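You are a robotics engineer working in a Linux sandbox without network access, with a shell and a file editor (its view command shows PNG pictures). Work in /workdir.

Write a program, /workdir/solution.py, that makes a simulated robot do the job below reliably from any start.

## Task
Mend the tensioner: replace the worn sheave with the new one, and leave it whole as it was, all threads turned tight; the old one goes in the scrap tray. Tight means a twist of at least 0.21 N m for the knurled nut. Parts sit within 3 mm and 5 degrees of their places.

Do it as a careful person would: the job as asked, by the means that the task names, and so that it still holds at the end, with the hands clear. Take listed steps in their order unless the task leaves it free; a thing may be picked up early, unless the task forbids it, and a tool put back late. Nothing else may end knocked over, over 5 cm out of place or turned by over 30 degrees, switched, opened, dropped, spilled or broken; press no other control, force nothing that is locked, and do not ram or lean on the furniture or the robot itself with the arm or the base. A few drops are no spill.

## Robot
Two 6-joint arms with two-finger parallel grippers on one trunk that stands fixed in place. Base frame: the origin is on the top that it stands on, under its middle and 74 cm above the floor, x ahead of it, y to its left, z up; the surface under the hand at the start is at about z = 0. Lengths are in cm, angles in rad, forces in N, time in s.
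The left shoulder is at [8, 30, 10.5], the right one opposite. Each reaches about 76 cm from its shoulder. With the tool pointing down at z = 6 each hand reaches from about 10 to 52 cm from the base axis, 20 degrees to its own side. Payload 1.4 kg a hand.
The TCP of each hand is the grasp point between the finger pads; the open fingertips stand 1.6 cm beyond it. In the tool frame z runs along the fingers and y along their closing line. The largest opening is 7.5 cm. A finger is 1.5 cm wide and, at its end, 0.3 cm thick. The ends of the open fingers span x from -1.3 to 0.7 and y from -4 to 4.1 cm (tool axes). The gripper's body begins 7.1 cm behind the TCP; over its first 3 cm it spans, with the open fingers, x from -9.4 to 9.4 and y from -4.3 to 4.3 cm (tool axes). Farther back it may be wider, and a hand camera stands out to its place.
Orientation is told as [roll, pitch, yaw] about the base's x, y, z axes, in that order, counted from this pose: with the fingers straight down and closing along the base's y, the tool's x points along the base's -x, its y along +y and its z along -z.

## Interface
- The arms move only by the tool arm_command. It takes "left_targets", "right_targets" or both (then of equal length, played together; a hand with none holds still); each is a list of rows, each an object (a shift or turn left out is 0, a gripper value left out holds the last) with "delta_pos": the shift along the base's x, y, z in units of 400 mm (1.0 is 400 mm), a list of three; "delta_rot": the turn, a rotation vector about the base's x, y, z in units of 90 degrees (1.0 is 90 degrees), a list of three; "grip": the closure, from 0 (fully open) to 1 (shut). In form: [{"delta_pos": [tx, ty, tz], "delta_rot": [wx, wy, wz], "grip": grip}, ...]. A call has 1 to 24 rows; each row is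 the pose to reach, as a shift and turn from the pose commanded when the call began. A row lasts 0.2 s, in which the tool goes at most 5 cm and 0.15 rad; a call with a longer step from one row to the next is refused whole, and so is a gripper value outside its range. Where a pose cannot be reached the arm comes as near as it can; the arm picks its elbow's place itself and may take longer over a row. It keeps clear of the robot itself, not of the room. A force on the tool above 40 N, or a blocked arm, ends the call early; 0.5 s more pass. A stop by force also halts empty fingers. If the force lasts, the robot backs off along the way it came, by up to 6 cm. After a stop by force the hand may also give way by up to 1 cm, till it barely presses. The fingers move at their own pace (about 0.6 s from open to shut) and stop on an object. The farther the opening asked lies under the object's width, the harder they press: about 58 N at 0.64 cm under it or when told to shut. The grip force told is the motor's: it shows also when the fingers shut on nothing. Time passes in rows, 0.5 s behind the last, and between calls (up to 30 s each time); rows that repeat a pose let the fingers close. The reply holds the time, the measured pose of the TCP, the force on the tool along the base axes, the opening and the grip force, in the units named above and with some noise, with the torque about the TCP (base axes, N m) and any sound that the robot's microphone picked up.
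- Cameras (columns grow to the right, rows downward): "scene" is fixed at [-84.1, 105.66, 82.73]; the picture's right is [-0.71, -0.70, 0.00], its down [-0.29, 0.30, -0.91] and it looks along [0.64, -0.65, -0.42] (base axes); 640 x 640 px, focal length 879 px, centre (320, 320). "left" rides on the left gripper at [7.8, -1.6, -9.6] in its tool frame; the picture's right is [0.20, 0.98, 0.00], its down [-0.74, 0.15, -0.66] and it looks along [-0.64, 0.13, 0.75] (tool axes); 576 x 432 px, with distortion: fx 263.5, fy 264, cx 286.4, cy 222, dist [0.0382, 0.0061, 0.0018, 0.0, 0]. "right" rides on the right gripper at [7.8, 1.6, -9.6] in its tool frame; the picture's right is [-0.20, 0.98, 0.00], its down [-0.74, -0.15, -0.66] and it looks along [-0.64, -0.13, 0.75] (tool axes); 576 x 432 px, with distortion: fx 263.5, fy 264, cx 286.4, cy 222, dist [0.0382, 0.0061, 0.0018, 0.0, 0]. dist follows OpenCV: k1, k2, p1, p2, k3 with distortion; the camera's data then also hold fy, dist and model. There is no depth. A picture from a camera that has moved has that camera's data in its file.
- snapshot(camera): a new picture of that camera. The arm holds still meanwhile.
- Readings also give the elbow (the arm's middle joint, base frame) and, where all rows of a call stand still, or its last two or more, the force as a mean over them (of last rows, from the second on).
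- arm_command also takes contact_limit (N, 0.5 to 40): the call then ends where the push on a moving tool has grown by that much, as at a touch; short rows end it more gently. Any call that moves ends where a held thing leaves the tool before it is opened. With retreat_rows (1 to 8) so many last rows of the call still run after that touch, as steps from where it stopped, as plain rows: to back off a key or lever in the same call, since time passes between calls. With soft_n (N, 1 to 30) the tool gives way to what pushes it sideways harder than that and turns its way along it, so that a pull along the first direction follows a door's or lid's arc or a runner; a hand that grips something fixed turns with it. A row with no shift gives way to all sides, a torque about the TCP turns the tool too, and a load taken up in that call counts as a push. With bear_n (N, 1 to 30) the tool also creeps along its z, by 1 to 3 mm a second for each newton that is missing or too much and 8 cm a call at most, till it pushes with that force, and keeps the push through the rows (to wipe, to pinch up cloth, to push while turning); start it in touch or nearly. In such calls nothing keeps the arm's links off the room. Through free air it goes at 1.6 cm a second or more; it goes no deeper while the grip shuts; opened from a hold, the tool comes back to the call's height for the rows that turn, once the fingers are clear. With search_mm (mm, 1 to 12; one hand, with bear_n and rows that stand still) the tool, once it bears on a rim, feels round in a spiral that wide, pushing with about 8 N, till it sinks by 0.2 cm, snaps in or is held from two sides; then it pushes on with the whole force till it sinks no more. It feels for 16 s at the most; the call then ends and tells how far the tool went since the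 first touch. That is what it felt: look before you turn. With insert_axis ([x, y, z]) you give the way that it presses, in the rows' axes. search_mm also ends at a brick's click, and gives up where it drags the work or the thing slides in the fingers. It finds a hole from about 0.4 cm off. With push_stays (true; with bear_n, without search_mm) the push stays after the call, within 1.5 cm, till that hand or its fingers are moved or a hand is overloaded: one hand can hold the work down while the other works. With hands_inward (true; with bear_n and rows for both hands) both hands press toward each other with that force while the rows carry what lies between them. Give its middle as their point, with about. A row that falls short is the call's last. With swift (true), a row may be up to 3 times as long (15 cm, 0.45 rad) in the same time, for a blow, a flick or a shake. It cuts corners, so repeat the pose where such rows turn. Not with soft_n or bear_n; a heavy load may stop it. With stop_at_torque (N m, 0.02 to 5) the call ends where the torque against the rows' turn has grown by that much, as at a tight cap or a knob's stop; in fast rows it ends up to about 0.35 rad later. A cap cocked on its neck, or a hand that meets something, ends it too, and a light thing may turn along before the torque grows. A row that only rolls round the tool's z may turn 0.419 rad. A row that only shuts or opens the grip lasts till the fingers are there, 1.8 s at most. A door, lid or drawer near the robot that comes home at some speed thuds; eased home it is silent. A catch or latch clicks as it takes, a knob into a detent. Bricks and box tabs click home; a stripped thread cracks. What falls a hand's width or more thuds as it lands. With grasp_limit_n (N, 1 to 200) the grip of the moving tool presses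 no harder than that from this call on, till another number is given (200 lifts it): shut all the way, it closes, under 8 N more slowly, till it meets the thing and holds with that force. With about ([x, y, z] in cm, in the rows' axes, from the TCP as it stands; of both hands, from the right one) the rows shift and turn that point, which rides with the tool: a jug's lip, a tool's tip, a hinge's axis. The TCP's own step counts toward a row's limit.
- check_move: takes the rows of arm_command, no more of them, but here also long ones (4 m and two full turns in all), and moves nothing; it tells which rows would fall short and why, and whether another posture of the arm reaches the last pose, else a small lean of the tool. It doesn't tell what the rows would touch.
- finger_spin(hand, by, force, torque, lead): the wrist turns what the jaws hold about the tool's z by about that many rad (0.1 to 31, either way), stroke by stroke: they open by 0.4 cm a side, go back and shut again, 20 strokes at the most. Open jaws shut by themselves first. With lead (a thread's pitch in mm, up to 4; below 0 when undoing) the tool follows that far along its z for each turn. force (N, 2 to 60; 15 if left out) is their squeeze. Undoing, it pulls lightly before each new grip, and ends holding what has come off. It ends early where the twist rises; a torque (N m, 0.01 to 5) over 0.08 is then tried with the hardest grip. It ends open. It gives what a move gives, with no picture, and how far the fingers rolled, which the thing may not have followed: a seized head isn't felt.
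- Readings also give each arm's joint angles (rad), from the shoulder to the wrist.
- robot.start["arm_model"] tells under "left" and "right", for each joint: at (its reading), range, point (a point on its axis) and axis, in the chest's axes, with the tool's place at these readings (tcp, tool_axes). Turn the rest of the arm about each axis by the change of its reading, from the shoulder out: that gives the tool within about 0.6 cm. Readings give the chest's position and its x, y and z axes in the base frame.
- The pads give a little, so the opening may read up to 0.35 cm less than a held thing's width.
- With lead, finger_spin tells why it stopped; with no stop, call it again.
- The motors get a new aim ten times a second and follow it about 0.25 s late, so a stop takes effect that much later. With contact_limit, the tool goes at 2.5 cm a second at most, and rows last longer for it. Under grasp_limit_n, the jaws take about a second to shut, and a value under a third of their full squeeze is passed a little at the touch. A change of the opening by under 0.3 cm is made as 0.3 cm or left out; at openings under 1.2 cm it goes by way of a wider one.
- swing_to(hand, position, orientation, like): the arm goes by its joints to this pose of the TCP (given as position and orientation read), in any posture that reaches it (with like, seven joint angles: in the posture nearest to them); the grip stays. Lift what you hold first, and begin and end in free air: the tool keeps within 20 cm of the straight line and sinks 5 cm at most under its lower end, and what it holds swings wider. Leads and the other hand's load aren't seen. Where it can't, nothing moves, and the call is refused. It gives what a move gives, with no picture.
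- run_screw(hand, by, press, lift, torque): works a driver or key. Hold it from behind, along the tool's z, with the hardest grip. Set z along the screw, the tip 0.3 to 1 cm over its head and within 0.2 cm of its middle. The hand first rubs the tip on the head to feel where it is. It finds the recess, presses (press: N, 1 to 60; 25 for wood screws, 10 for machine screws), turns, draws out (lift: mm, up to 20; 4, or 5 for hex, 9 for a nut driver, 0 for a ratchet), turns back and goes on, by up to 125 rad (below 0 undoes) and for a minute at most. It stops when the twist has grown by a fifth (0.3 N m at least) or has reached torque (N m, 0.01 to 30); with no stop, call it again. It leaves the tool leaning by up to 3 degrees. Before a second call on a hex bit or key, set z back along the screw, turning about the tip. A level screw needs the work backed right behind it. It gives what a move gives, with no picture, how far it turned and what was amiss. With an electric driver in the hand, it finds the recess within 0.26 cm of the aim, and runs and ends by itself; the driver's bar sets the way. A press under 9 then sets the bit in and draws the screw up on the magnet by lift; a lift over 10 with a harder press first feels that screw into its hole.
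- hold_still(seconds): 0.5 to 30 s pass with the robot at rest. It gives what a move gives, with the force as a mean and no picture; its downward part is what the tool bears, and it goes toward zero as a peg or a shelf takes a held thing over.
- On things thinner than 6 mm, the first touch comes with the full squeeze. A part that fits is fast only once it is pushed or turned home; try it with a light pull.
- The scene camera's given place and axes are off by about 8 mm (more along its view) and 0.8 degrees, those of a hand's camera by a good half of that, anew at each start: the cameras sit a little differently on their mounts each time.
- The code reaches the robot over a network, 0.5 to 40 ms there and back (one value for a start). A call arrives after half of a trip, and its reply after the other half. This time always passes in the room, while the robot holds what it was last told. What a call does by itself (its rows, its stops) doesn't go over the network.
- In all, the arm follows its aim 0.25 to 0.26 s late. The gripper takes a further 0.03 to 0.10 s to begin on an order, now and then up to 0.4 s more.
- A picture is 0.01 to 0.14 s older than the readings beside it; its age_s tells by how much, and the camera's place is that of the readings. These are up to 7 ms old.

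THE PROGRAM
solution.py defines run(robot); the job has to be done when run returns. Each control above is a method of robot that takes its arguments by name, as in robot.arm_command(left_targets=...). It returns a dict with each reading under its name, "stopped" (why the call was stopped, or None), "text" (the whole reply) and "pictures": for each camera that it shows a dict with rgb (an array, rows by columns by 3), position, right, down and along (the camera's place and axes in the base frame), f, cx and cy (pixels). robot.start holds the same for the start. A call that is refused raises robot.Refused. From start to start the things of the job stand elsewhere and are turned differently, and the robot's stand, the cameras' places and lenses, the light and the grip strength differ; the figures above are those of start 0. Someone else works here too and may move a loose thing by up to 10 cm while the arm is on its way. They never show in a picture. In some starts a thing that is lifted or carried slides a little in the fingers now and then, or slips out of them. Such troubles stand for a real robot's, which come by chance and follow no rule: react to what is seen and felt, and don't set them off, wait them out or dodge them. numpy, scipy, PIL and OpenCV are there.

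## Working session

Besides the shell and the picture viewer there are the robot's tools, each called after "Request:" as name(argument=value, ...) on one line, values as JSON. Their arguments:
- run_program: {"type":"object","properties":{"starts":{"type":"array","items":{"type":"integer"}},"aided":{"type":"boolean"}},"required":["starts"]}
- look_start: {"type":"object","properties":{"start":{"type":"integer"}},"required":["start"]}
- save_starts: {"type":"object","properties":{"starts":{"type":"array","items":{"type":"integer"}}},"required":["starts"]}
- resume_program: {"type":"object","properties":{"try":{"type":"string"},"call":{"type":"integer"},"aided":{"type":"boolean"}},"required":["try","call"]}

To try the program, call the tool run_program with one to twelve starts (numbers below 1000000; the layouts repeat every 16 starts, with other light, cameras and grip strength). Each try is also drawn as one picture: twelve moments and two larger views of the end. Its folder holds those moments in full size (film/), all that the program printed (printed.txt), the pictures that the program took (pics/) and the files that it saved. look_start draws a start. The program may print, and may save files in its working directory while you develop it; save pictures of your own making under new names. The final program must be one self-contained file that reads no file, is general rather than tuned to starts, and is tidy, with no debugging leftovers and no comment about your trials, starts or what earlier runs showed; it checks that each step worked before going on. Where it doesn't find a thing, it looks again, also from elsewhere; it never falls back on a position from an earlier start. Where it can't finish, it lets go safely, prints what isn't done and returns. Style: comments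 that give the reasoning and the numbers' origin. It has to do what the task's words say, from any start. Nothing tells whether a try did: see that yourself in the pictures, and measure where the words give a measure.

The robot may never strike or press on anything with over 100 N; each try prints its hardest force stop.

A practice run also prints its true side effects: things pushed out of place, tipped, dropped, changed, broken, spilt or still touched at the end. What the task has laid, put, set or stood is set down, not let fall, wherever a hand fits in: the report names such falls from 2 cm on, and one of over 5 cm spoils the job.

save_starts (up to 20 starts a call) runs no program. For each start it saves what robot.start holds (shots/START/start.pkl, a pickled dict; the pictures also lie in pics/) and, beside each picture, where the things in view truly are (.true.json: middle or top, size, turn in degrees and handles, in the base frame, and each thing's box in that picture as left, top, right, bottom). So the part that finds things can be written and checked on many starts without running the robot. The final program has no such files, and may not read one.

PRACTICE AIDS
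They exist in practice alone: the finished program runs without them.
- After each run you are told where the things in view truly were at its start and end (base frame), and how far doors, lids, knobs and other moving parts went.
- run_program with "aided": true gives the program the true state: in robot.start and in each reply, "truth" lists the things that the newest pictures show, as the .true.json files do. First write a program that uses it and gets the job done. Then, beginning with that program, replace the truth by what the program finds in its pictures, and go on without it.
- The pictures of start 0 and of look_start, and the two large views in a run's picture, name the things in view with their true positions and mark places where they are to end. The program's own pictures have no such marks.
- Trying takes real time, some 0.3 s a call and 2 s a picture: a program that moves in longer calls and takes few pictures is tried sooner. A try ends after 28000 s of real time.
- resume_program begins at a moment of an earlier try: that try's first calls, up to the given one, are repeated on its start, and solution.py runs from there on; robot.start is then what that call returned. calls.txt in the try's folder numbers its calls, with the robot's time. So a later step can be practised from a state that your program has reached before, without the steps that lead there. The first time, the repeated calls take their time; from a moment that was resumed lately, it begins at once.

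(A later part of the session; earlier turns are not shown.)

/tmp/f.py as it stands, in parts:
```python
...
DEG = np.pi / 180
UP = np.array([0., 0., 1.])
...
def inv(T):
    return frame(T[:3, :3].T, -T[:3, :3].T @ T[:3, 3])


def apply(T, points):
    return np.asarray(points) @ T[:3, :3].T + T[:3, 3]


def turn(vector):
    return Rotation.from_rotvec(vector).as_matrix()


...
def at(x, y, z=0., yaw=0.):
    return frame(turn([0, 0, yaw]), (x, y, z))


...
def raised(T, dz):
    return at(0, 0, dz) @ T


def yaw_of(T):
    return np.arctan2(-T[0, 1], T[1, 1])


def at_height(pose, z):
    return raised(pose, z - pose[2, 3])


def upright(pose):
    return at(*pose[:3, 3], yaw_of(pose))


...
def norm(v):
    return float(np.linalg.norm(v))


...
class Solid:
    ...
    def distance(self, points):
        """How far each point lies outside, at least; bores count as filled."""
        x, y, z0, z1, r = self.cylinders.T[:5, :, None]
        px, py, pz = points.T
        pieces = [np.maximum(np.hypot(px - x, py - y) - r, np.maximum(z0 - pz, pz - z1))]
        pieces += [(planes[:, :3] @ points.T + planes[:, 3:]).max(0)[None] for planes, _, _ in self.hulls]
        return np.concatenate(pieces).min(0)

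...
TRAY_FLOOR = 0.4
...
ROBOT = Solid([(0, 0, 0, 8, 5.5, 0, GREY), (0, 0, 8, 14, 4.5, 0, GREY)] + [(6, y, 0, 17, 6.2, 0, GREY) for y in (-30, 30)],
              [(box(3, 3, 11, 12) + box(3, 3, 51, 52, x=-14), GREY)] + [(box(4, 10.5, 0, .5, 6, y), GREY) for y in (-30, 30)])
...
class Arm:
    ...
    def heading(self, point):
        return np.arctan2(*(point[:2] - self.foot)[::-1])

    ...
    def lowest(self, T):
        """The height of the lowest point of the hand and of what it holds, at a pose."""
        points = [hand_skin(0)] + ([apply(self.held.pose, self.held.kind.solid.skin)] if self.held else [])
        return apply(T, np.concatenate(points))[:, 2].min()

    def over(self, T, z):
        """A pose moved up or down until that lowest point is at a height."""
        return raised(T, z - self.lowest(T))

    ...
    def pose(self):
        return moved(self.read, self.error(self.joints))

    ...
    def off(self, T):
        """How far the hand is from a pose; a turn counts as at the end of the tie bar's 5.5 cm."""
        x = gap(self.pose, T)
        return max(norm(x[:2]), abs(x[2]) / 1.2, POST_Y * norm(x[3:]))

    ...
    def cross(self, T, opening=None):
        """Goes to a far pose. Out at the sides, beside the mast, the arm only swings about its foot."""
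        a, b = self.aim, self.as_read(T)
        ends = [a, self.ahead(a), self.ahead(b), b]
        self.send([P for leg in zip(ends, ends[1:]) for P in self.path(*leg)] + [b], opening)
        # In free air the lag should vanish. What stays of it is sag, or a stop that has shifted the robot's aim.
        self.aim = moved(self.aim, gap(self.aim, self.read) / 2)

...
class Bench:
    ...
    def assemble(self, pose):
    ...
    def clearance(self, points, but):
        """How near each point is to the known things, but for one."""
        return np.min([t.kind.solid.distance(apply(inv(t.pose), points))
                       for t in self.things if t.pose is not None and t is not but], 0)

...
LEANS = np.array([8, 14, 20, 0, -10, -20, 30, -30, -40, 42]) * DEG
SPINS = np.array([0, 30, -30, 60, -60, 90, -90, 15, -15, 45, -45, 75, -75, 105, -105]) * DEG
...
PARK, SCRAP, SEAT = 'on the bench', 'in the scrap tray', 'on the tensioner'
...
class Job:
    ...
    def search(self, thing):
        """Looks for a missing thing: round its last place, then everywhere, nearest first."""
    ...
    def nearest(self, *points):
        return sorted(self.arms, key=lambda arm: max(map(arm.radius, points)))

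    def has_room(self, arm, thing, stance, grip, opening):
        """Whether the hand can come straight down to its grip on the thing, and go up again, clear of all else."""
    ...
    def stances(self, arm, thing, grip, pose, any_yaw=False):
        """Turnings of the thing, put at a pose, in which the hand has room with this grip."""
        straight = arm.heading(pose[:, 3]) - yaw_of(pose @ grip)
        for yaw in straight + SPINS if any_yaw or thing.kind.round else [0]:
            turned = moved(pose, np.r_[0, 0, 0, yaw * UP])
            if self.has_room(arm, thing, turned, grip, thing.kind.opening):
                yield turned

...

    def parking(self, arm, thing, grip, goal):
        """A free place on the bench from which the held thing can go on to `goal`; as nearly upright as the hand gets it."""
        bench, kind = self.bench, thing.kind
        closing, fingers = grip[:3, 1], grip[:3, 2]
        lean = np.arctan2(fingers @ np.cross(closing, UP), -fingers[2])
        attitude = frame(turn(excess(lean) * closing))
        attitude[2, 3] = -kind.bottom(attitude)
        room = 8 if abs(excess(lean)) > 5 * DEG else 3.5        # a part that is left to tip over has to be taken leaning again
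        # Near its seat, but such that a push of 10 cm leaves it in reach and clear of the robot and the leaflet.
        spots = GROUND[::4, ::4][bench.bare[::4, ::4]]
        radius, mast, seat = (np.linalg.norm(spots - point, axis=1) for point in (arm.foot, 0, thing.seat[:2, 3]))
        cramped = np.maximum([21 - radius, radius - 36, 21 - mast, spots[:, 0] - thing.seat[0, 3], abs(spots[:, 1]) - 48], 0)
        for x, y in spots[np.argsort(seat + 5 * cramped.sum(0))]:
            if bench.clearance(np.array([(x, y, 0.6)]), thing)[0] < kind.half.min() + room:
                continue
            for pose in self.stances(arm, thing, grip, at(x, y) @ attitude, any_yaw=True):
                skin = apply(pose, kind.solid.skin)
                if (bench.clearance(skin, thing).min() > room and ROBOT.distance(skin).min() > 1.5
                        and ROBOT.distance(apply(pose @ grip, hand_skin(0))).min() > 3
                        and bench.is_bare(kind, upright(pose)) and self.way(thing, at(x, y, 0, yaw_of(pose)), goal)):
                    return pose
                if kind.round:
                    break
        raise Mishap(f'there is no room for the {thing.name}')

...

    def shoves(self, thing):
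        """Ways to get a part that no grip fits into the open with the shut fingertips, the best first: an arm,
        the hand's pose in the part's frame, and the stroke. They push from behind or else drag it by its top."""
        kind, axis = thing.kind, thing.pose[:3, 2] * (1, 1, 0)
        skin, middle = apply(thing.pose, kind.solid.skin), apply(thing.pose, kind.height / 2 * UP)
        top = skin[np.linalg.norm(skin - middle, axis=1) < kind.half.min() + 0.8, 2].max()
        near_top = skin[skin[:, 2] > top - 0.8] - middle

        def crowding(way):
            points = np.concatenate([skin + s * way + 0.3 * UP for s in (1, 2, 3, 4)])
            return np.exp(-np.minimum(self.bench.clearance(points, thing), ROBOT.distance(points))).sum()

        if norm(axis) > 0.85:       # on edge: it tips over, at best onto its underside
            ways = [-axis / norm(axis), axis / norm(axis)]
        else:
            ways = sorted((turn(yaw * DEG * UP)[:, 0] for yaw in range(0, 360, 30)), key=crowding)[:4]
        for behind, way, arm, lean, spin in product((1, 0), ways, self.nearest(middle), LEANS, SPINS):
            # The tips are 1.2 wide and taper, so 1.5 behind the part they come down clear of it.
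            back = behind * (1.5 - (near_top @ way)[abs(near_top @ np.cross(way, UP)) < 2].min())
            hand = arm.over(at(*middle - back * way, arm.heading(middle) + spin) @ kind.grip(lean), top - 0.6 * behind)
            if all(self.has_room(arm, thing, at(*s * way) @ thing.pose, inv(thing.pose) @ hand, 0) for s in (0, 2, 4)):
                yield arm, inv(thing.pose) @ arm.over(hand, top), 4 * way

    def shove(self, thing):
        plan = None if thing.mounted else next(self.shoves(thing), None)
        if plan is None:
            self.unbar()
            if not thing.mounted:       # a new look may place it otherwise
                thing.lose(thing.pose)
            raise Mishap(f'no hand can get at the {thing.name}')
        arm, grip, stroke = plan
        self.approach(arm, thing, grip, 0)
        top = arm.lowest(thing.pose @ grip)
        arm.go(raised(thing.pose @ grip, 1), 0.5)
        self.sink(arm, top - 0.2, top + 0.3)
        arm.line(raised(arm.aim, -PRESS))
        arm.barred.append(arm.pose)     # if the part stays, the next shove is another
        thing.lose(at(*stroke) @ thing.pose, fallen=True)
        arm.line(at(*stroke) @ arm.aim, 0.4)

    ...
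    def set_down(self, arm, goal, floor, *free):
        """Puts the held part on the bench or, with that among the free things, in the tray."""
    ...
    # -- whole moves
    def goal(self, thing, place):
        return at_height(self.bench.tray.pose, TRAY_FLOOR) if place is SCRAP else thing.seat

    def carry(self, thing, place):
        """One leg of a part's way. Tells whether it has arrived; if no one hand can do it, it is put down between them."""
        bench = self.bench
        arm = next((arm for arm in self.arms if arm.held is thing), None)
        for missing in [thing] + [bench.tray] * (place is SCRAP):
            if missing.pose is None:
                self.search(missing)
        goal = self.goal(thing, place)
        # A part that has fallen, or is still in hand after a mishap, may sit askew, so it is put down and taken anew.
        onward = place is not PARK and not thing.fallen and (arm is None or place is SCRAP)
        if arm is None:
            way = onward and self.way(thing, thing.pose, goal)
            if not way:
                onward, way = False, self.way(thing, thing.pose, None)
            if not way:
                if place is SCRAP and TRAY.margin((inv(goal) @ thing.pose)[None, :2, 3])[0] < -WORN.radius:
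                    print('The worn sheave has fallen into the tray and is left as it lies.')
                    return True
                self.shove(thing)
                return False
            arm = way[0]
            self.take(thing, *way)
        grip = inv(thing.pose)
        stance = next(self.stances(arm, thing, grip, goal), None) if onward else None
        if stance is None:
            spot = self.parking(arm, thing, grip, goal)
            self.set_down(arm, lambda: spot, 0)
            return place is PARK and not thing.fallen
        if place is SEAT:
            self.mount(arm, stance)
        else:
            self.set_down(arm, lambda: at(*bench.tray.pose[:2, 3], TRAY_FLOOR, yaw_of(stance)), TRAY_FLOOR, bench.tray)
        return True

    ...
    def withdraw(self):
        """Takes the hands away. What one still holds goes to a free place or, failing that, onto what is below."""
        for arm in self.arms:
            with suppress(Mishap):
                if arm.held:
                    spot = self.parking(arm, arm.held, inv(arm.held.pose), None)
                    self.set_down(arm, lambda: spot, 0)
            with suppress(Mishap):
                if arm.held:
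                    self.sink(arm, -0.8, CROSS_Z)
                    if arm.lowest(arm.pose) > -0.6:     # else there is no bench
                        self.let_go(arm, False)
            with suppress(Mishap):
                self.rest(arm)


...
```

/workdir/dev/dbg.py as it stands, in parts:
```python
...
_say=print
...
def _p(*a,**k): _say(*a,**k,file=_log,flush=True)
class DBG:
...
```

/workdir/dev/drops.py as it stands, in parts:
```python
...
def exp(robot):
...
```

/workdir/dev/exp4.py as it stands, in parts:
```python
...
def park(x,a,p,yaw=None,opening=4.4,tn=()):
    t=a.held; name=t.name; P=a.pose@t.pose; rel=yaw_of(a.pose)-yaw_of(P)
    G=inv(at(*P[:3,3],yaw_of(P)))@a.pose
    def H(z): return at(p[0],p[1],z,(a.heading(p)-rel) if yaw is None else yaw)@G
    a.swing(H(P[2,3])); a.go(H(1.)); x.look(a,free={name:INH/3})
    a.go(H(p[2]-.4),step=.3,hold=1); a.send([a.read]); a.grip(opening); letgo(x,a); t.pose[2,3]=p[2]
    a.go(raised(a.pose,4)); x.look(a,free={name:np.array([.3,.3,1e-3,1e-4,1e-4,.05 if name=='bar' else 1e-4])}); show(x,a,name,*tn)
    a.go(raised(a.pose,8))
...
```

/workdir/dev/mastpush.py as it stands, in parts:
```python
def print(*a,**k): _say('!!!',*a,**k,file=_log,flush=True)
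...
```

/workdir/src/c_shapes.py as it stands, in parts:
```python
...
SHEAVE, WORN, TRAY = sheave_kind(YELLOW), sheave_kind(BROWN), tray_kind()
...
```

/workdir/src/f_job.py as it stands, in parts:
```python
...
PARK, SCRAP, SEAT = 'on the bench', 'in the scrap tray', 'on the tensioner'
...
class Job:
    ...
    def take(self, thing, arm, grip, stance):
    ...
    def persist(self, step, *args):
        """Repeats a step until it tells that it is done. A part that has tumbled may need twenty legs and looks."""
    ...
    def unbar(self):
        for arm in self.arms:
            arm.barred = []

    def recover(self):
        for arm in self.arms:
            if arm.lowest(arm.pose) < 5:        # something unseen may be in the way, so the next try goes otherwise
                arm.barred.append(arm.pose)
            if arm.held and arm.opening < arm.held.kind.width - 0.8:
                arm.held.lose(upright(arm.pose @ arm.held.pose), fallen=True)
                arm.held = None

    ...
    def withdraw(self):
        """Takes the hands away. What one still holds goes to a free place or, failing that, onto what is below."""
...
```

```bash
cd /workdir; ls runs/045_start60006 runs/057_start42000; grep -c "" runs/0{39,45}_*/printed.txt | head -30 | tr '\n' ' '; echo; grep -H "" runs/0{39,45}_*/printed.txt | cut -c1-170; sed -n 1,94p src/c_shapes.py
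```

```text
runs/045_start60006:
calls.txt
film
film.png
pics
printed.txt
solution.py

runs/057_start42000:
calls.txt
ck_179.pkl
ck_298.pkl
ck_35.pkl
ck_365.pkl
ck_390.pkl
ck_417.pkl
film
film.png
fit
log.txt
looks.pkl
pics
printed.txt
solution.py
runs/039_start50000/printed.txt:1 runs/039_start50001/printed.txt:0 runs/039_start50002/printed.txt:1 runs/039_start50003/printed.txt:0 runs/039_start50004/printed.txt:0 runs/039_start50005/printed.txt:0 runs/039_start50006/printed.txt:0 runs/039_start50007/printed.txt:0 runs/039_start50008/printed.txt:0 runs/039_start50009/printed.txt:2 runs/039_start50010/printed.txt:0 runs/039_start50011/printed.txt:1 runs/045_start60000/printed.txt:2 runs/045_start60001/printed.txt:1 runs/045_start60002/printed.txt:0 runs/045_start60003/printed.txt:0 runs/045_start60004/printed.txt:1 runs/045_start60005/printed.txt:0 runs/045_start60006/printed.txt:17 runs/045_start60007/printed.txt:0 runs/045_start60008/printed.txt:1 runs/045_start60009/printed.txt:1 runs/045_start60010/printed.txt:0 runs/045_start60011/printed.txt:0 
runs/039_start50000/printed.txt:Trying again: the left nut is not where it was.
runs/039_start50002/printed.txt:Trying again: the right upper spacer is not where it was.
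runs/039_start50009/printed.txt:Trying again: the right arm stopped: stopped in row 9 (right hand): the held thing left the tool; the commanded pose is now the measured o
runs/039_start50009/printed.txt:Trying again: the right upper spacer is not where it was.
runs/039_start50011/printed.txt:Trying again: the place for the right upper spacer is no longer free.
runs/045_start60000/printed.txt:Trying again: the scrap tray is not where it was.
runs/045_start60000/printed.txt:Trying again: the left arm stopped: stopped in row 10 (left hand): the held thing left the tool; the commanded pose is now the measured on
runs/045_start60001/printed.txt:Trying again: the left arm stopped: stopped in row 6 (left hand): the held thing left the tool; the commanded pose is now the measured one
runs/045_start60004/printed.txt:Trying again: the tie bar is not where it was.
runs/045_start60006/printed.txt:Trying again: the left nut is not where it was.
runs/045_start60006/printed.txt:Trying again: no hand can get at the left nut.
runs/045_start60006/printed.txt:Trying again: no hand can get at the left nut.
runs/045_start60006/printed.txt:Trying again: no hand can get at the left nut.
runs/045_start60006/printed.txt:Trying again: no hand can get at the left nut.
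runs/045_start60006/printed.txt:Trying again: no hand can get at the left nut.
runs/045_start60006/printed.txt:Trying again: no hand can get at the left nut.
runs/045_start60006/printed.txt:Trying again: no hand can get at the left nut.
runs/045_start60006/printed.txt:Trying again: no hand can get at the left nut.
runs/045_start60006/printed.txt:Trying again: no hand can get at the left nut.
runs/045_start60006/printed.txt:Trying again: no hand can get at the left nut.
runs/045_start60006/printed.txt:Trying again: no hand can get at the left nut.
runs/045_start60006/printed.txt:Trying again: no hand can get at the left nut.
runs/045_start60006/printed.txt:Trying again: no hand can get at the left nut.
runs/045_start60006/printed.txt:Trying again: no hand can get at the left nut.
runs/045_start60006/printed.txt:Trying again: no hand can get at the left nut.
runs/045_start60006/printed.txt:Given up: it did not work to put the left nut on the tensioner. Not done: put the left nut on the tensioner; put the right nut on the tens
runs/045_start60008/printed.txt:Trying again: the right arm stopped: stopped in row 14 (right hand): the held thing left the tool; the commanded pose is now the measured 
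runs/045_start60009/printed.txt:Trying again: the scrap tray is not where it was.
# ---------------------------------------------------------------- the parts' drawings
# All sizes were measured on the parts with the hand cameras. A part's origin is the middle of its
# underside, and the fingers close along its y.
POST_Y = 5.5
STACK_Z = (1.83, 4.22, 5.16, 7.53)      # seats of sheave, spacer, sheave, spacer on each post
BAR_Z, NUT_Z = 8.47, 9.46
SHOULDER_Z, STUD_TOP = 8.5, 10.52       # where a post's shaft ends, and where its thread does
TRAY_FLOOR = 0.4


def box(hx, hy, z0, z1, x=0., y=0.):
    return [(x + a * hx, y + b * hy, z) for a in (-1, 1) for b in (-1, 1) for z in (z0, z1)]


class Kind:
    """What things of one kind share. `half` is the footprint: (radius,) or (half length, half width).
    The fingers take it where it is `width` wide, with their tips at height `tips` and the middle of
    the touch at height `pads`. If it misses its post, it comes to stand at the height `rim`.
    `proof` is the share of its edges that shows it: a right fit finds over 0.6, a wrong one under 0.3."""

    def __init__(self, solid, paint, half, height, width=0., tips=0., pads=0., rim=0., proof=0.45, two_faced=False):
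        self.solid, self.paint, self.half, self.height = solid, paint, np.array(half), height
        self.width, self.tips, self.pads, self.rim, self.proof = width, tips, pads, rim, proof
        self.round, self.radius = len(half) == 1, norm(half)
        self.girth = 2 * np.pi * self.radius if self.round else 4 * sum(half)
        self.opening = width + 1.6      # leaves 0.8 a side, over twice the arm's lag
        # The turns that leave it as it looks, and a spread of those that a fall may have given it.
        self.twins = [at(0, 0, 0, yaw * DEG) @ self.tipped(0, over)
                      for yaw in range(0, 360, 2 if self.round else 180) for over in [0, 180][:1 + two_faced]]
        tumbles = [(0, 0), (0, 180)][:2 - two_faced] + [(axis, 25) for axis in (0, 90, 180, 270)]
        tumbles += [(axis, 90) for axis in range(0, 180 if two_faced else 360, 45)] if self.round else [(0, 60), (0, -60)]
        self.tumbles = [self.tipped(*tumble) for tumble in tumbles]

    def tipped(self, axis, angle):
        """A turn about a level axis through its middle; both in degrees."""
        middle = at(0, 0, self.height / 2)
        return middle @ frame(turn(angle * DEG * turn(axis * DEG * UP)[:, 0])) @ inv(middle)

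    def twin(self, pose, like):
        """Of the poses that look the same, the one that is turned most like another."""
        return max((pose @ twin for twin in self.twins), key=lambda T: np.sum(T[:3, :3] * like[:3, :3]))

    def bottom(self, pose):
        return apply(pose, self.solid.skin)[:, 2].min()

    def margin(self, xy):
        """How far points lie outside the footprint."""
        return np.hypot(*xy.T) - self.radius if self.round else (abs(xy) - self.half).max(1)

    def grip(self, lean, quarters=0):
        """The hand's pose in the frame of a part that lies so many quarter turns about its y from upright.
        The hand leans about the same line, the closing line, so the pads stay flat on the part."""
        # The tips' lowest corner goes well below the middle of a part on its rim, and else stays off the bench.
        depth = (self.pads - self.tips, 0.9, self.height - self.pads - 0.15)[abs(quarters)]
        # Leaning inward, the pad's lowest corner is its far one, so the touch moves there.
        tip = np.array([min(0, 1.1 * lean) - 0.05, 0, TIP])
        R = turn([0, -lean, 0]) @ DOWN
        z = TIP * np.cos(lean) + FINGER_CUTS[0][0] * abs(np.sin(lean)) - depth
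        return frame(turn([0, quarters * 90 * DEG, 0]), self.pads * UP) @ frame(R, (-(R @ tip)[0], 0, z))


def sheave_kind(paint):
    # The rim is wider than the fingers open, so a sheave is taken by its hub.
    solid = Solid([(0, 0, .04, .25, 4.5, 0, paint), (0, 0, 1.03, 1.22, 4.5, 0, paint), (0, 0, 0, 1.23, 3.9, 0, paint),
                   (0, 0, .01, 2.36, 1.78, 0, paint)] + [(0, 0, z, z + .002, 1.38, 0, STEEL) for z in (-.002, 2.36)])
    return Kind(solid, paint, (4.5,), 2.36, 3.6, 1.5, 1.9, SHOULDER_Z)


def tray_kind():
    # Four upright walls, 0.5 thick, that meet in rounded corners.
    half, cut = np.array([7.5, 6.75]), np.array([(0, .9), (.25, .25), (.5, .5)])
    ends = [[(side * x, end * y) for x, y in half - cut for end in (-1, 1)] for side in (-1, 1)]
    sides = [[(end * x, side * y) for x, y in half - cut[:, ::-1] for end in (-1, 1)] for side in (-1, 1)]
    hulls = [[(x, y, z) for x, y in wall for z in (0, 3.2)] for wall in ends + sides] + [box(7.1, 6.35, 0, TRAY_FLOOR)]
    # In shade it is hardly darker than the bench: a right fit may find only 0.37 of its edges, a wrong one 0.18.
    return Kind(Solid([], [(corners, GREY) for corners in hulls]), GREY, half, 3.2, proof=0.25)


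SHEAVE, WORN, TRAY = sheave_kind(YELLOW), sheave_kind(BROWN), tray_kind()
SPACER = Kind(Solid([(0, 0, .01, .9, 1.305, .855, BLACK)]), BLACK, (1.33,), .92, 2.7, .25, .5, SHOULDER_Z, two_faced=True)
NUT = Kind(Solid([(0, 0, 0, .53, .8, 0, BRASS), (0, 0, .53, 1.38, 1.46, 0, BRASS)]
                 + [(0, 0, z, z + .002, .42, 0, HOLE) for z in (-.002, 1.38)]), BRASS, (1.46,), 1.38, 2.85, .42, .95, STUD_TOP)
BAR = Kind(Solid([], [(box(7.49, 1.49, 0, .97), RED)]), RED, (7.49, 1.49), .97, 3., .2, .55, STUD_TOP, two_faced=True)
# The plate has four bolts, two posts and, toward the robot, a label as pale as the bench.
PLATE = Kind(Solid(
    [(a * 4.9, b * 10.4, 1.2, top, r, 0, STEEL) for a in (-1, 1) for b in (-1, 1) for top, r in ((1.3, .65), (1.58, .46))]
    + [(0, b * POST_Y, 1.2, top, r, 0, STEEL) for b in (-1, 1) for top, r in ((SHOULDER_Z - .1, .75), (STUD_TOP - .06, .4))],
    [(box(5.98, 11.48, .15, 1.) + box(5.78, 11.28, 0, 1.2), BLUE), (box(.1, 4.1, -.05, .9, x=-5.92), TABLE)]),
    BLUE, (6, 11.5), 1.2)
LEAFLET = 12        # it is too pale to be made out, but stands at least this far behind the tensioner's middle
LEVELS = (0, 1.5, 3.5, 6.4, 9)          # heights at which a fallen part may come to lie, at most 1.5 cm off

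# The mast's foot, neck and backward-leaning pole, the arms' feet and their mounting plates, all as far out
# as the robot itself refuses to go.
```

```bash
cd /workdir; python - <<'EOF'
import glob,re,os
n=0; seen={}
for f in sorted(glob.glob('runs/*/log.txt')):
    L=open(f).read().splitlines()
    if not any(l.startswith('STEP') for l in L): continue
    n+=1; st=f.split('start')[1].split('/')[0]; seen.setdefault(st,[])
    step=''; drop=-999
    for i,l in enumerate(L):
        if l.startswith('STEP'): step=l[5:].split(' call')[0]; drop=-999
        if 'DROP' in l or 'left the tool' in l or 'left the fingers' in l: drop=i
        if 'is not where it was' in l and drop<0:
            ctx=[x for x in L[max(0,i-8):i] if x.strip().startswith('truth')]
            name=re.search(r'the (.*) is not',l).group(1)
            look=[x for x in L[max(0,i-40):i] if x.strip().startswith('look')][-1]
            m=re.search(name+r' \d+/\d+ \[[^\]]*\]',look)
            print(f.split('/')[1],'|',step,'|',m.group(0) if m else name,'|',ctx[-1].strip()[:70] if ctx else '')
            drop=i
print(n,'whole-job logs',len(seen),'starts')
EOF
```

```text
032_start123459 | worn sheave in the scrap tray | scrap tray 48/127 [ 39.33 -31.83  -0.  ] | truth: worn sheave [38.1, -32.0, 7.3] y-129.0 t1
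034_start123459 | worn sheave in the scrap tray | scrap tray 13/105 [ 37.9  -31.19  -0.  ] | truth: worn sheave [36.8, -31.2, 7.6] y-127.0 t1
034_start30051 | tie bar on the tensioner | tie bar 0/146 [10.07 -9.91 -0.  ] | truth: tie bar [1.5, -10.8, 0.5] y-133.0 t0
034_start30085 | left nut on the tensioner | left nut 0/57 [18.03 17.92 -0.  ] | truth: knurled nut [16.9, 13.5, 0.7] y-100.0 t0
034_start30102 | right nut on the tensioner | right nut 0/57 [ 17.59 -23.72  -0.  ] | truth: knurled nut [14.3, -28.0, 0.7] y66.0 t0
035_start40004 | right upper spacer on the tensioner | right upper spacer 0/70 [ 24.09 -42.09   0.  ] | truth: shaft spacer [28.4, -39.5, 0.5] y-172.0 t0
040_start30085 | right nut on the tensioner | right nut 0/56 [19.97 -1.9  -0.  ] | truth: knurled nut [21.8, 8.9, 0.7] y-87.0 t0
041_start40000 | worn sheave in the scrap tray | scrap tray 22/112 [ 20.24 -21.63   0.  ] | truth: worn sheave [20.2, -21.8, 7.5] y-57.0 t1
041_start40009 | new sheave on the tensioner | new sheave 1/171 [28.12 23.24  0.  ] | 
041_start40014 | new sheave on the tensioner | new sheave 0/149 [20.82 35.39  0.  ] | truth: sheave [22.2, 45.4, 1.2] y-24.0 t0
042_start40019 | right nut on the tensioner | right nut 13/49 [ 28.47 -43.21   0.  ] | 
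043_start40028 | right upper spacer on the tensioner | right upper spacer 0/64 [ 19.92 -17.79   0.  ] | truth: shaft spacer [11.7, -11.9, 0.5] y-18.0 t0
057_start42000 | new sheave on the tensioner | new sheave 0/159 [23.26 32.86  0.  ] | truth: sheave [15.2, 31.9, 1.2] y84.0 t0
99 whole-job logs 73 starts
```

```bash
cd /workdir; cp -r src dev/src_v10; grep -n "class Solid" -A62 src/b_vision.py | sed -n 1,80p; grep -n "^GROUND" -B2 -A2 src/b_vision.py; cat dev/redo.py; grep -n "def step" -A12 dev/dbg.py
```

```text
39:class Solid:
40-    """A rigid shape, made of upright cylinders (x, y, z0, z1, radius, bore radius, material)
41-    and convex hulls (corners, material)."""
42-
43-    def __init__(self, cylinders=(), hulls=()):
44-        self.cylinders = np.array(cylinders, float).reshape(-1, 7)
45-        self.materials = [int(m) for m in self.cylinders[:, 6]] + [m for _, m in hulls]
46-        self.hulls = []
47-        for corners, _ in hulls:
48-            hull = ConvexHull(np.array(corners, float))
49-            planes = hull.equations
50-            ridges = np.array([(*np.delete(hull.simplices[i], k), i, j)
51-                               for i, row in enumerate(hull.neighbors) for k, j in enumerate(row)
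52-                               if i < j and planes[i, :3] @ planes[j, :3] < 0.99999])
53-            self.hulls.append((np.unique(planes.round(6), axis=0), hull.points[ridges[:, :2]],
54-                               planes[ridges[:, 2:]]))
55-
56-    @cached_property
57-    def skin(self):
58-        """Points all along its rims and ridges, at most 1 cm apart."""
59-        ring = np.array([(np.cos(a), np.sin(a)) for a in np.arange(0, 360, 12) * DEG])
60-        points = [(*((x, y) + r * c), z) for x, y, z0, z1, r, _, _ in self.cylinders for z in (z0, z1) for c in ring]
61-        points += [p for _, ridges, _ in self.hulls for a, b in ridges for p in np.linspace(a, b, int(norm(b - a)) + 2)]
62-        return np.unique(np.round(points, 2), axis=0)
63-
64-    def distance(self, points):
65-        """How far each point lies outside, at least; bores count as filled."""
66-        x, y, z0, z1, r = self.cylinders.T[:5, :, None]
67-        px, py, pz = points.T
68-        pieces = [np.maximum(np.hypot(px - x, py - y) - r, np.maximum(z0 - pz, pz - z1))]
69-        pieces += [(planes[:, :3] @ points.T + planes[:, 3:]).max(0)[None] for planes, _, _ in self.hulls]
70-        return np.concatenate(pieces).min(0)
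71-
72-    def hits(self, eye, rays):
73-        """How far along each ray each piece is met (inf: not at all)."""
74-        x, y, z0, z1, r, bore = self.cylinders.T[:6, :, None]
75-        ox, oy = eye[0] - x, eye[1] - y
76-        flat = rays[:, 0] ** 2 + rays[:, 1] ** 2 + 1e-12
77-        mid = -(ox * rays[:, 0] + oy * rays[:, 1]) / flat
78-        half, hollow = np.sqrt(np.maximum(mid ** 2 - (ox ** 2 + oy ** 2 - np.array([r, bore]) ** 2) / flat, 0))
79-        ends = (np.array([z0, z1]) - eye[2]) / (rays[:, 2] + 1e-12)
80-        enter = np.maximum(mid - half, ends.min(0))
81-        enter = [np.where(abs(enter - mid) < hollow, mid + hollow, enter)]
82-        leave = [np.minimum(mid + half, ends.max(0))]
83-        for planes, _, _ in self.hulls:
84-            rate = planes[:, :3] @ rays.T + 1e-12
85-            t = -(planes[:, :3] @ eye + planes[:, 3])[:, None] / rate
86-            enter.append(np.where(rate < 0, t, -np.inf).max(0)[None])
87-            leave.append(np.where(rate > 0, t, np.inf).min(0)[None])
88-        enter, leave = np.concatenate(enter), np.concatenate(leave)
89-        return np.where((enter < leave) & (enter > 0), enter, np.inf)
90-
91-    def outline(self, eye, pitch):
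92-        """Rows (point, tangent, piece) on each piece's silhouette, `pitch` rad apart."""
93-        rows = [np.zeros((0, 7))]
94-
95-        def line(a, b, piece):
96-            n = max(1, int(norm(b - a) / (pitch * norm((a + b) / 2 - eye))))
97-            s = (np.arange(n)[:, None] + 0.5) / n
98-            rows.append(np.c_[a + s * (b - a), np.tile(np.r_[b - a, piece], (n, 1))])
99-
100-        for piece, (x, y, z0, z1, r, bore, _) in enumerate(self.cylinders):
101-            v = eye[:2] - (x, y)
310-# ---------------------------------------------------------------- searching a picture
311-CELL = 0.5
312:GROUND = np.moveaxis(np.mgrid[-8:54:CELL, -66:66:CELL], 0, -1)     # all that the hands can reach
313-
314-
import re,glob
def print(*a,**k): _say('!!!',*a,**k,file=_log,flush=True)
def exp(robot):
    start=int(os.getcwd().split('start')[-1].split('_')[0]); src,nth=CASES[start]
    lines=open(f'/workdir/runs/{src}_start{start}/log.txt').read().split('\n')
    i=[k for k,l in enumerate(lines) if l.startswith('DROP')][nth]
    call=int(re.search(r'\[(\d+)\]',lines[i+2]).group(1)); name,p=re.match(r'DROP (.*) \[(.*)\]',lines[i]).groups()
    ck=max(n for n in (int(f.split('_')[-1][:-4]) for f in glob.glob(f'/workdir/runs/{src}_start{start}/ck_*')) if n<call)
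    job,steps=DBG.resume(robot,f'{src}_start{start}/ck_{ck}.pkl'); DBG.base=call
    for a in job.arms:
        a.note(robot.start); a.aim=a.read; a.resting=False; a.barred=[]; a.residue=np.zeros(6)
    steps[0][0].lose(at(*map(float,p.split())),fallen=True); _p('DROP',name,p)
    try: job.steps(steps[:1]); _say('done')
    except Mishap as m: print('Given up',m); _say('given up',m)
    job.withdraw()
    _p('END real',round(time.time()-DBG.t0),'cpu',round(time.process_time()))
CASES={40000:('036',3),40001:('036',0),40006:('036',2),40009:('036',1),40011:('036',0),40012:('036',2),40010:('036',1)}
45:    def step(job,steps):
46-        n=DBG.call(job.arms[0])-1
47-        _p('STEP',steps[0][0].name,steps[0][1],'call',n,'real',round(time.time()-DBG.t0),'cpu',round(time.process_time()))
48-        th=job.bench.things; K={id(v):k for k,v in globals().items() if isinstance(v,Kind)}
49-        d=dict(call=n,W=job.bench.plate.pose,bare=job.bench.bare,things=[{**t.__dict__,'kind':K[id(t.kind)]} for t in th],steps=[(th.index(t),p) for t,p in steps],
50-               arms=[{k:v for k,v in a.__dict__.items() if k not in('robot','view','held')} for a in job.arms])
51-        pickle.dump(d,open(f'ck_{n}.pkl','wb'))
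52-    @staticmethod
53-    def resume(robot,path):
54-        d=pickle.load(open('/workdir/runs/'+path,'rb')); job=Job.__new__(Job); job.arms=[]; DBG.base=d['call']
55-        for v in d['arms']:
56-            a=Arm.__new__(Arm); a.__dict__.update(v); a.robot=robot; a.held=None; job.arms.append(a)
57-        b=job.bench=Bench(); b.assemble(d['W']); b.bare=d['bare']
```

```bash
cd /workdir; python - <<'EOF'
p='/workdir/src/f_job.py'
s=open(p).read()
a=s.index("    def shoves(self, thing):"); b=s.index("    def shove(self, thing):")
s=s[:a]+'''    def touches(self, thing):
        """Where the shut fingertips can move a thing toward the open, the best first: the direction,
        the point at which they meet its top, and by how much they have to get deeper."""
        kind, axis = thing.kind, thing.pose[:3, 2] * (1, 1, 0)
        skin, middle = apply(thing.pose, kind.solid.skin), apply(thing.pose, kind.height / 2 * UP)
        top = skin[np.linalg.norm(skin - middle, axis=1) < kind.half.min() + 0.8, 2].max()
        near_top = skin[skin[:, 2] > top - 0.8] - middle

        def crowding(way):
            points = np.concatenate([skin + s * way + 0.3 * UP for s in (1, 2, 3, 4)])
            return np.exp(-np.minimum(self.bench.clearance(points, thing), ROBOT.distance(points))).sum()

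        if norm(axis) > 0.85:       # on edge: it tips over, at best onto its underside
            ways = [-axis / norm(axis), axis / norm(axis)]
        else:
            ways = sorted((turn(yaw * DEG * UP)[:, 0] for yaw in range(0, 360, 30)), key=crowding)[:4]
        # They push from behind: the tips are 1.2 wide and taper, so 1.5 behind the thing they come down clear of it.
        for way in ways:
            back = 1.5 - (near_top @ way)[abs(near_top @ np.cross(way, UP)) < 2].min()
            yield way, np.r_[(middle - back * way)[:2], top], 0.6
        # Or they drag it, by its middle or else by what sticks out: a sheave's flange, the tray's floor.
        for ahead, way in product((0, 3.8), ways):
            plumb = [np.r_[(middle + ahead * way)[:2], z] for z in np.arange(skin[:, 2].max(), 0, -0.05)]
            inside = kind.solid.distance(apply(inv(thing.pose), plumb)) < 0.02
            if inside.any():
                yield way, plumb[inside.argmax()], 0

    def shoves(self, thing):
        """Ways to move a thing that no grip fits: an arm, the hand's pose in the thing's frame, and the stroke."""
        for way, point, deeper in self.touches(thing):
            for arm, lean, spin in product(self.nearest(point), LEANS, SPINS):
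                hand = arm.over(at(*point, arm.heading(point) + spin) @ thing.kind.grip(lean), point[2])
                low = inv(thing.pose) @ raised(hand, -deeper)
                if all(self.has_room(arm, thing, at(*s * way) @ thing.pose, low, 0) for s in (0, 2, 4)):
                    yield arm, inv(thing.pose) @ hand, 4 * way

'''+s[b:]

old=s[s.index("        goal = self.goal(thing, place)\n"):s.index("        # A part that has fallen, or is still in hand")]
new='''        goal = at_height(bench.tray.pose, TRAY_FLOOR) if place is SCRAP else thing.seat
        if place is SCRAP and not self.way(thing, goal, goal):      # the tray has been pushed to where no hand reaches in
            if arm:
                self.park(arm, None)
            self.shove(bench.tray)
            return False
'''
s=s.replace(old,new)
old='''    def goal(self, thing, place):
        return at_height(self.bench.tray.pose, TRAY_FLOOR) if place is SCRAP else thing.seat
'''
new='''    def park(self, arm, goal):
        spot = self.parking(arm, arm.held, inv(arm.held.pose), goal)
        self.set_down(arm, lambda: spot, 0)
'''
assert old in s; s=s.replace(old,new)
old='''        grip = inv(thing.pose)
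        stance = next(self.stances(arm, thing, grip, goal), None) if onward else None
        if stance is None:
            spot = self.parking(arm, thing, grip, goal)
            self.set_down(arm, lambda: spot, 0)
'''
new='''        stance = next(self.stances(arm, thing, inv(thing.pose), goal), None) if onward else None
        if stance is None:
            self.park(arm, goal)
'''
assert old in s; s=s.replace(old,new)
old='''                    spot = self.parking(arm, arm.held, inv(arm.held.pose), None)
                    self.set_down(arm, lambda: spot, 0)
'''
assert old in s; s=s.replace(old,"                    self.park(arm, None)\n")
old='''    def parking(self, arm, thing, grip, goal):
        """A free place on the bench from which the held thing can go on to `goal`; as nearly upright as the hand gets it."""
        bench, kind = self.bench, thing.kind
'''
new='''    def parking(self, arm, goal):
        """A free place on the bench from which the held thing can go on to `goal`; as nearly upright as the hand gets it."""
        bench, thing, kind, grip = self.bench, arm.held, arm.held.kind, inv(arm.held.pose)
'''
assert old in s; s=s.replace(old,new)
s=s.replace("self.parking(arm, arm.held, inv(arm.held.pose), goal)","self.parking(arm, goal)")
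open(p,'w').write(s)
EOF
grep -n "parking(\|\.goal(" src/f_job.py dev/*.py | grep -v solution_v; python dev/final.py /tmp/f.py
cat > dev/footmap.py <<'EOF'
exec(open('/workdir/dev/off.py').read())
import time
class R:
    start=pickle.load(open('/workdir/shots/6/start.pkl','rb'))
job=Job(R); b=job.bench; b.assemble(at(30.5,5))
worn=b.stacks[0][2]; b.new.seat=worn.seat
for t in b.nuts+[b.bar]+b.stacks[0][2:]: t.pose=None; t.mounted=False
hs=range(-30,31,30)
print(sys.argv[1],''.join(f'{y:22d}' for y in hs))
def desc(t,p):
    arm,g,stroke=p; H=t.pose@g
    return 's%s off%.1f z%.1f dir%d'%(arm.name[0],norm(H[:2,3]-t.pose[:2,3]),arm.lowest(H),np.degrees(np.arctan2(stroke[1],stroke[0])))
for r in (8.6,9.5,10.5,11.5) if sys.argv[1]=='sheave' else (10.9,12,13,14):
    row=''; t0=time.time()
    for h in hs:
        if sys.argv[1]=='sheave':
            t=b.new; t.pose=at(6+r,30+r*np.tan(h*DEG)); w=job.way(t,t.pose,None)
        else:
            t=b.tray; t.pose=at(6+r,-30+r*np.tan(h*DEG),0,90*DEG); goal=at_height(t.pose,TRAY_FLOOR); w=job.way(worn,goal,goal)
        p=None if w else next(job.shoves(t),None)
        row+=f'{"ok" if w else desc(t,p) if p else "X":>22s}'
    print(f'{r:4.1f}',row,round(time.time()-t0),flush=True)
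EOF
(timeout 550 python dev/footmap.py sheave > /tmp/a.txt 2>&1 & timeout 550 python dev/footmap.py tray > /tmp/b.txt 2>&1; wait); cat /tmp/a.txt /tmp/b.txt
```

```text
src/f_job.py:207:    def parking(self, arm, goal):
src/f_job.py:525:        spot = self.parking(arm, goal)
1679 lines, longest 127
sheave                    -30                     0                    30
 8.6  sl off3.7 z1.2 dir-30   sl off3.7 z1.2 dir0  sl off3.7 z1.2 dir29 29
 9.5    sl off3.6 z1.2 dir0   sl off3.7 z1.2 dir0  sl off3.7 z1.2 dir29 29
10.5                     ok   sl off3.7 z1.2 dir0  sl off0.2 z2.4 dir29 17
11.5                     ok   sl off3.7 z1.2 dir0                    ok 11
tray                    -30                     0                    30
10.9    sr off0.8 z0.4 dir0sl off11.3 z3.2 dir-59sl off10.3 z3.2 dir-30 14
12.0                     oksl off11.4 z3.2 dir-59                    ok 5
13.0                     ok                    ok                    ok 0
14.0                     ok                    ok                    ok 0
```

```bash
cd /workdir; python - <<'EOF'
p='/workdir/src/f_job.py'
s=open(p).read()
old='''        for way in ways:
            back = 1.5'''
new='''        for way in ways if kind is not TRAY else ():        # the tray has to keep its bearing
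            back = 1.5'''
assert old in s
open(p,'w').write(s.replace(old,new))
EOF
cat > dev/footpush.py <<'EOF'
def print(*a,**k): _say('!!!',*a,**k,file=_log,flush=True)
def exp(robot):
    seed=int(os.getcwd().split('start')[-1]); rng=np.random.default_rng(seed)
    job=Job(robot); b=job.bench; job.persist(job.survey); job.todo=['x']
    job.persist(lambda: job.search(b.new) and job.search(b.tray))
    def push(t,foot,off,z,slack):
        for leg in range(4):
            if t.pose is None: job.search(t)
            t.fallen=False
            if t.kind is SHEAVE: t.pose=at_height(upright(t.pose),0)
            u=np.r_[foot-t.pose[:2,3],0]; u/=norm(u); skin=apply(t.pose,t.kind.solid.skin)
            room=lambda L: min(np.linalg.norm((skin+L*u)[:,:2]-foot,axis=1).min()-4.6,np.maximum(*(abs((skin+L*u)[:,:2]-foot)-(4,10.5)).T).min())
            L=next(L for L in np.arange(0,40,.1) if room(L)<slack)
            if L<0.6: break
            L=min(L,9)
            def shoves(thing):
                point=np.r_[thing.pose[:2,3]-off*u[:2],z]
                for LL in np.arange(L,0,-.5):
                  for arm,lean,spin in product(job.nearest(point)[:1],LEANS[:5],SPINS):
                    hand=arm.over(at(*point,arm.heading(point)+spin)@thing.kind.grip(lean),z)
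                    if all(job.has_room(arm,thing,at(*s*u)@thing.pose,inv(thing.pose)@hand,0) for s in (0,LL/2,LL)):
                        yield arm,inv(thing.pose)@hand,LL*u
            job.shoves=shoves
            try: old=t.pose; job.shove(t)
            except Mishap as m: print('setup',m); job.recover(); break
            finally: del job.shoves
        if t.pose is None: job.search(t)
        t.fallen=False
        _p('DROP pushed',t.name,t.pose[:2,3],'r',round(norm(t.pose[:2,3]-foot),1)); _say('pushed',t.name,'r',round(norm(t.pose[:2,3]-foot),1),'yaw',round(yaw_of(t.pose)/DEG))
    new0,tray0=b.new.pose.copy(),b.tray.pose.copy(); b.new.seat=b.stacks[0][2].seat
    push(b.new,job.arms[1].foot,3.8,1.23,.2)
    push(b.tray,job.arms[0].foot,4.5,.4,.2)
    job.unbar(); b.tray.pose=tray0; b.things.remove(b.tray); 
    try:
        job.persist(job.carry,b.new,PARK); _p('RECOVERED'); _say('sheave recovered')
        b.things.append(b.tray); b.tray.pose=None; job.search(b.tray)
        way=job.way(b.new,b.new.pose,None); job.take(b.new,*way)
        job.persist(job.carry,b.new,SCRAP); _say('scrapped',b.tray.pose[:2,3].round(1),round(yaw_of(b.tray.pose)/DEG))
    except Mishap as m: print('Given up',m); _say('given up',m)
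    job.withdraw()
    _p('END real',round(time.time()-DBG.t0),'cpu',round(time.process_time()))
EOF
sh dev/mkx.sh dev/footpush.py
```

```text
(no output)
```

Request:
run_program(starts=[42000,42002,42005,42008], aided=true)

```text
start 42000: the program ran to its end; ended at 319 s after 208 calls; force stops 0; side effects: none; picture: runs/058_start42000/film.png
truly, at the start (base frame, cm): sheave middle [25.5, 10.5, 3.0], turned -90.0 degrees; sheave middle [25.5, -0.5, 3.0], turned -90.0 degrees; sheave middle [25.5, 10.5, 6.3], turned -90.0 degrees; sheave middle [23.2, 32.9, 1.2], turned 83.0 degrees; tie bar middle [25.5, 5.0, 9.0], turned -90.0 degrees; knurled nut middle [25.5, 10.5, 10.2], turned -90.0 degrees; knurled nut middle [25.5, -0.5, 10.2], turned -90.0 degrees; worn sheave middle [25.5, -0.5, 6.3], turned -90.0 degrees; scrap tray middle [21.2, -21.8, 1.6], turned -73.0 degrees; repair clipboard middle [58.0, -43.0, 0.6], turned -99.0 degrees; tensioner leaflet middle [53.3, 1.0, 13.3], turned -78.0 degrees; sheave grease tin middle [63.0, 50.0, 3.8], turned -131.0 degrees
truly, at the end (base frame, cm): sheave middle [25.5, 10.5, 3.0], turned -90.0 degrees; sheave middle [25.5, -0.5, 3.0], turned -90.0 degrees; sheave middle [25.5, 10.5, 6.3], turned -90.0 degrees; shaft spacer middle [25.5, 10.5, 8.0], turned -90.0 degrees; sheave middle [19.5, -22.4, 1.6], turned 40.0 degrees; tie bar middle [25.5, 5.0, 9.0], turned -90.0 degrees; knurled nut middle [25.5, 10.5, 10.2], turned -90.0 degrees; knurled nut middle [25.5, -0.5, 10.2], turned -90.0 degrees; worn sheave middle [25.5, -0.5, 6.3], turned -90.0 degrees; scrap top [19.6, -22.6, 0.4], turned -73.0 degrees; scrap tray middle [19.6, -22.6, 1.6], turned -73.0 degrees;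 repair clipboard middle [58.0, -43.0, 0.6], turned -99.0 degrees; sheave grease tin middle [63.0, 50.0, 3.8], turned -131.0 degrees
pushed new sheave r 24.0 yaw 0
pushed scrap tray r 15.6 yaw 107
sheave recovered
scrapped [ 19.7 -22.6] 107

start 42002: the program ran to its end; ended at 383 s after 212 calls; force stops 0; side effects: none; picture: runs/058_start42002/film.png
truly, at the start (base frame, cm): sheave middle [30.5, 0.5, 3.0], turned -90.0 degrees; sheave middle [30.5, -10.5, 3.0], turned -90.0 degrees; sheave middle [30.5, 0.5, 6.3], turned -90.0 degrees; sheave middle [9.3, 12.9, 1.2], turned -123.0 degrees; shaft spacer middle [30.5, -10.5, 8.0], turned -90.0 degrees; tie bar middle [30.5, -5.0, 9.0], turned -90.0 degrees; knurled nut middle [30.5, 0.5, 10.2], turned -90.0 degrees; knurled nut middle [30.5, -10.5, 10.2], turned -90.0 degrees; worn sheave middle [30.5, -10.5, 6.3], turned -90.0 degrees; scrap top [22.5, -33.6, 0.4], turned -107.0 degrees; scrap tray middle [22.5, -33.6, 1.6], turned -107.0 degrees; sheave grease tin middle [68.0, 40.0, 3.8], turned -131.0 degrees; tensioner leaflet middle [63.3, 7.9, 13.3], turned -90.0 degrees; repair clipboard middle [63.0, -53.0, 0.6], turned -99.0 degrees
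truly, at the end (base frame, cm): sheave middle [30.5, 0.5, 3.0], turned -90.0 degrees; sheave middle [30.5, -10.5, 3.0], turned -90.0 degrees; sheave middle [30.5, 0.5, 6.3], turned -90.0 degrees; shaft spacer middle [30.5, 0.5, 8.0], turned -90.0 degrees; sheave middle [18.8, 4.7, 1.2], turned -179.0 degrees; tie bar middle [30.5, -5.0, 9.0], turned -90.0 degrees; knurled nut middle [30.5, 0.5, 10.2], turned -90.0 degrees; worn sheave middle [30.5, -10.5, 6.3], turned -90.0 degrees; scrap top [18.8, -32.6, 0.4], turned -107.0 degrees; scrap tray middle [18.8, -32.6, 1.6], turned -107.0 degrees; repair clipboard middle [63.0, -53.0, 0.6], turned -99.0 degrees; sheave grease tin middle [68.0, 40.0, 3.8], turned -131.0 degrees
pushed new sheave r 16.6 yaw 0
pushed scrap tray r 13.6 yaw 74
sheave recovered
given up the new sheave is not where it was

start 42005: the program ran to its end; ended at 504 s after 294 calls; force stops 0; side effects: none; picture: runs/058_start42005/film.png
truly, at the start (base frame, cm): sheave middle [30.5, 10.5, 3.0], turned -90.0 degrees; sheave middle [30.5, -0.5, 3.0], turned -90.0 degrees; sheave middle [30.5, 10.5, 6.3], turned -90.0 degrees; shaft spacer middle [30.5, 10.5, 8.0], turned -90.0 degrees; sheave middle [25.7, 25.6, 1.2], turned 142.0 degrees; shaft spacer middle [30.5, -0.5, 8.0], turned -90.0 degrees; tie bar middle [30.5, 5.0, 9.0], turned -90.0 degrees; knurled nut middle [30.5, 10.5, 10.2], turned -90.0 degrees; knurled nut middle [30.5, -0.5, 10.2], turned -90.0 degrees; worn sheave middle [30.5, -0.5, 6.3], turned -90.0 degrees; scrap top [23.2, -23.8, 0.4], turned -76.0 degrees; scrap tray middle [23.2, -23.8, 1.6], turned -76.0 degrees; tensioner leaflet middle [54.4, 2.7, 13.3], turned -108.0 degrees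; repair clipboard middle [63.0, -43.0, 0.6], turned -99.0 degrees; sheave grease tin middle [68.0, 50.0, 3.8], turned -131.0 degrees
truly, at the end (base frame, cm): sheave middle [30.5, 10.5, 3.0], turned -90.0 degrees; sheave middle [30.5, -0.5, 3.0], turned -90.0 degrees; sheave middle [30.5, 10.5, 6.3], turned -90.0 degrees; shaft spacer middle [30.5, 10.5, 8.0], turned -90.0 degrees; sheave middle [19.6, -24.5, 1.6], turned 142.0 degrees; shaft spacer middle [30.5, -0.5, 8.0], turned -90.0 degrees; tie bar middle [30.5, 5.0, 9.0], turned -90.0 degrees; knurled nut middle [30.5, 10.5, 10.2], turned -90.0 degrees; knurled nut middle [30.5, -0.5, 10.2], turned -90.0 degrees; worn sheave middle [30.5, -0.5, 6.3], turned -90.0 degrees; scrap top [19.6, -24.8, 0.4], turned -76.0 degrees; scrap tray middle [19.6, -24.8, 1.6], turned -76.0 degrees; repair clipboard middle [63.0, -43.0, 0.6], turned -99.0 degrees; sheave grease tin middle [68.0, 50.0, 3.8], turned -131.0 degrees
pushed new sheave r 10.8 yaw 0
pushed scrap tray r 14.4 yaw -75
sheave recovered
scrapped [ 19.7 -25.7] -75

start 42008: the program ran to its end; ended at 406 s after 272 calls; force stops 0; side effects: none; picture: runs/058_start42008/film.png
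truly, at the start (base frame, cm): sheave middle [30.5, -4.5, 3.0], turned -90.0 degrees; sheave middle [30.5, -15.5, 3.0], turned -90.0 degrees; sheave middle [30.5, -4.5, 6.3], turned -90.0 degrees; sheave middle [13.3, 10.5, 1.2], turned -22.0 degrees; tie bar middle [30.5, -10.0, 9.0], turned -90.0 degrees; knurled nut middle [30.5, -4.5, 10.2], turned -90.0 degrees; knurled nut middle [30.5, -15.5, 10.2], turned -90.0 degrees; worn sheave middle [30.5, -15.5, 6.3], turned -90.0 degrees; scrap top [22.8, -36.3, 0.4], turned -81.0 degrees; scrap tray middle [22.8, -36.3, 1.6], turned -81.0 degrees; tensioner leaflet middle [60.0, -14.9, 13.3], turned -102.0 degrees; sheave grease tin middle [68.0, 35.0, 3.8], turned -131.0 degrees; repair clipboard middle [63.0, -58.0, 0.6], turned -99.0 degrees
truly, at the end (base frame, cm): sheave middle [30.5, -4.5, 3.0], turned -90.0 degrees; sheave middle [30.5, -15.5, 3.0], turned -90.0 degrees; sheave middle [30.5, -4.5, 6.3], turned -90.0 degrees; shaft spacer middle [30.5, -4.5, 8.0], turned -90.0 degrees; sheave middle [19.5, -35.2, 1.6], turned -42.0 degrees; shaft spacer middle [30.5, -15.5, 8.0], turned -90.0 degrees; tie bar middle [30.5, -10.0, 9.0], turned -90.0 degrees; knurled nut middle [30.5, -4.5, 10.2], turned -90.0 degrees; knurled nut middle [30.5, -15.5, 10.2], turned -90.0 degrees; worn sheave middle [30.5, -15.5, 6.3], turned -90.0 degrees; scrap top [19.6, -35.1, 0.4], turned -81.0 degrees; scrap tray middle [19.6, -35.1, 1.6], turned -81.0 degrees; repair clipboard middle [63.0, -58.0, 0.6], turned -99.0 degrees
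pushed new sheave r 17.0 yaw 0
pushed scrap tray r 14.7 yaw -80
sheave recovered
scrapped [ 19.8 -35.2] -81
```

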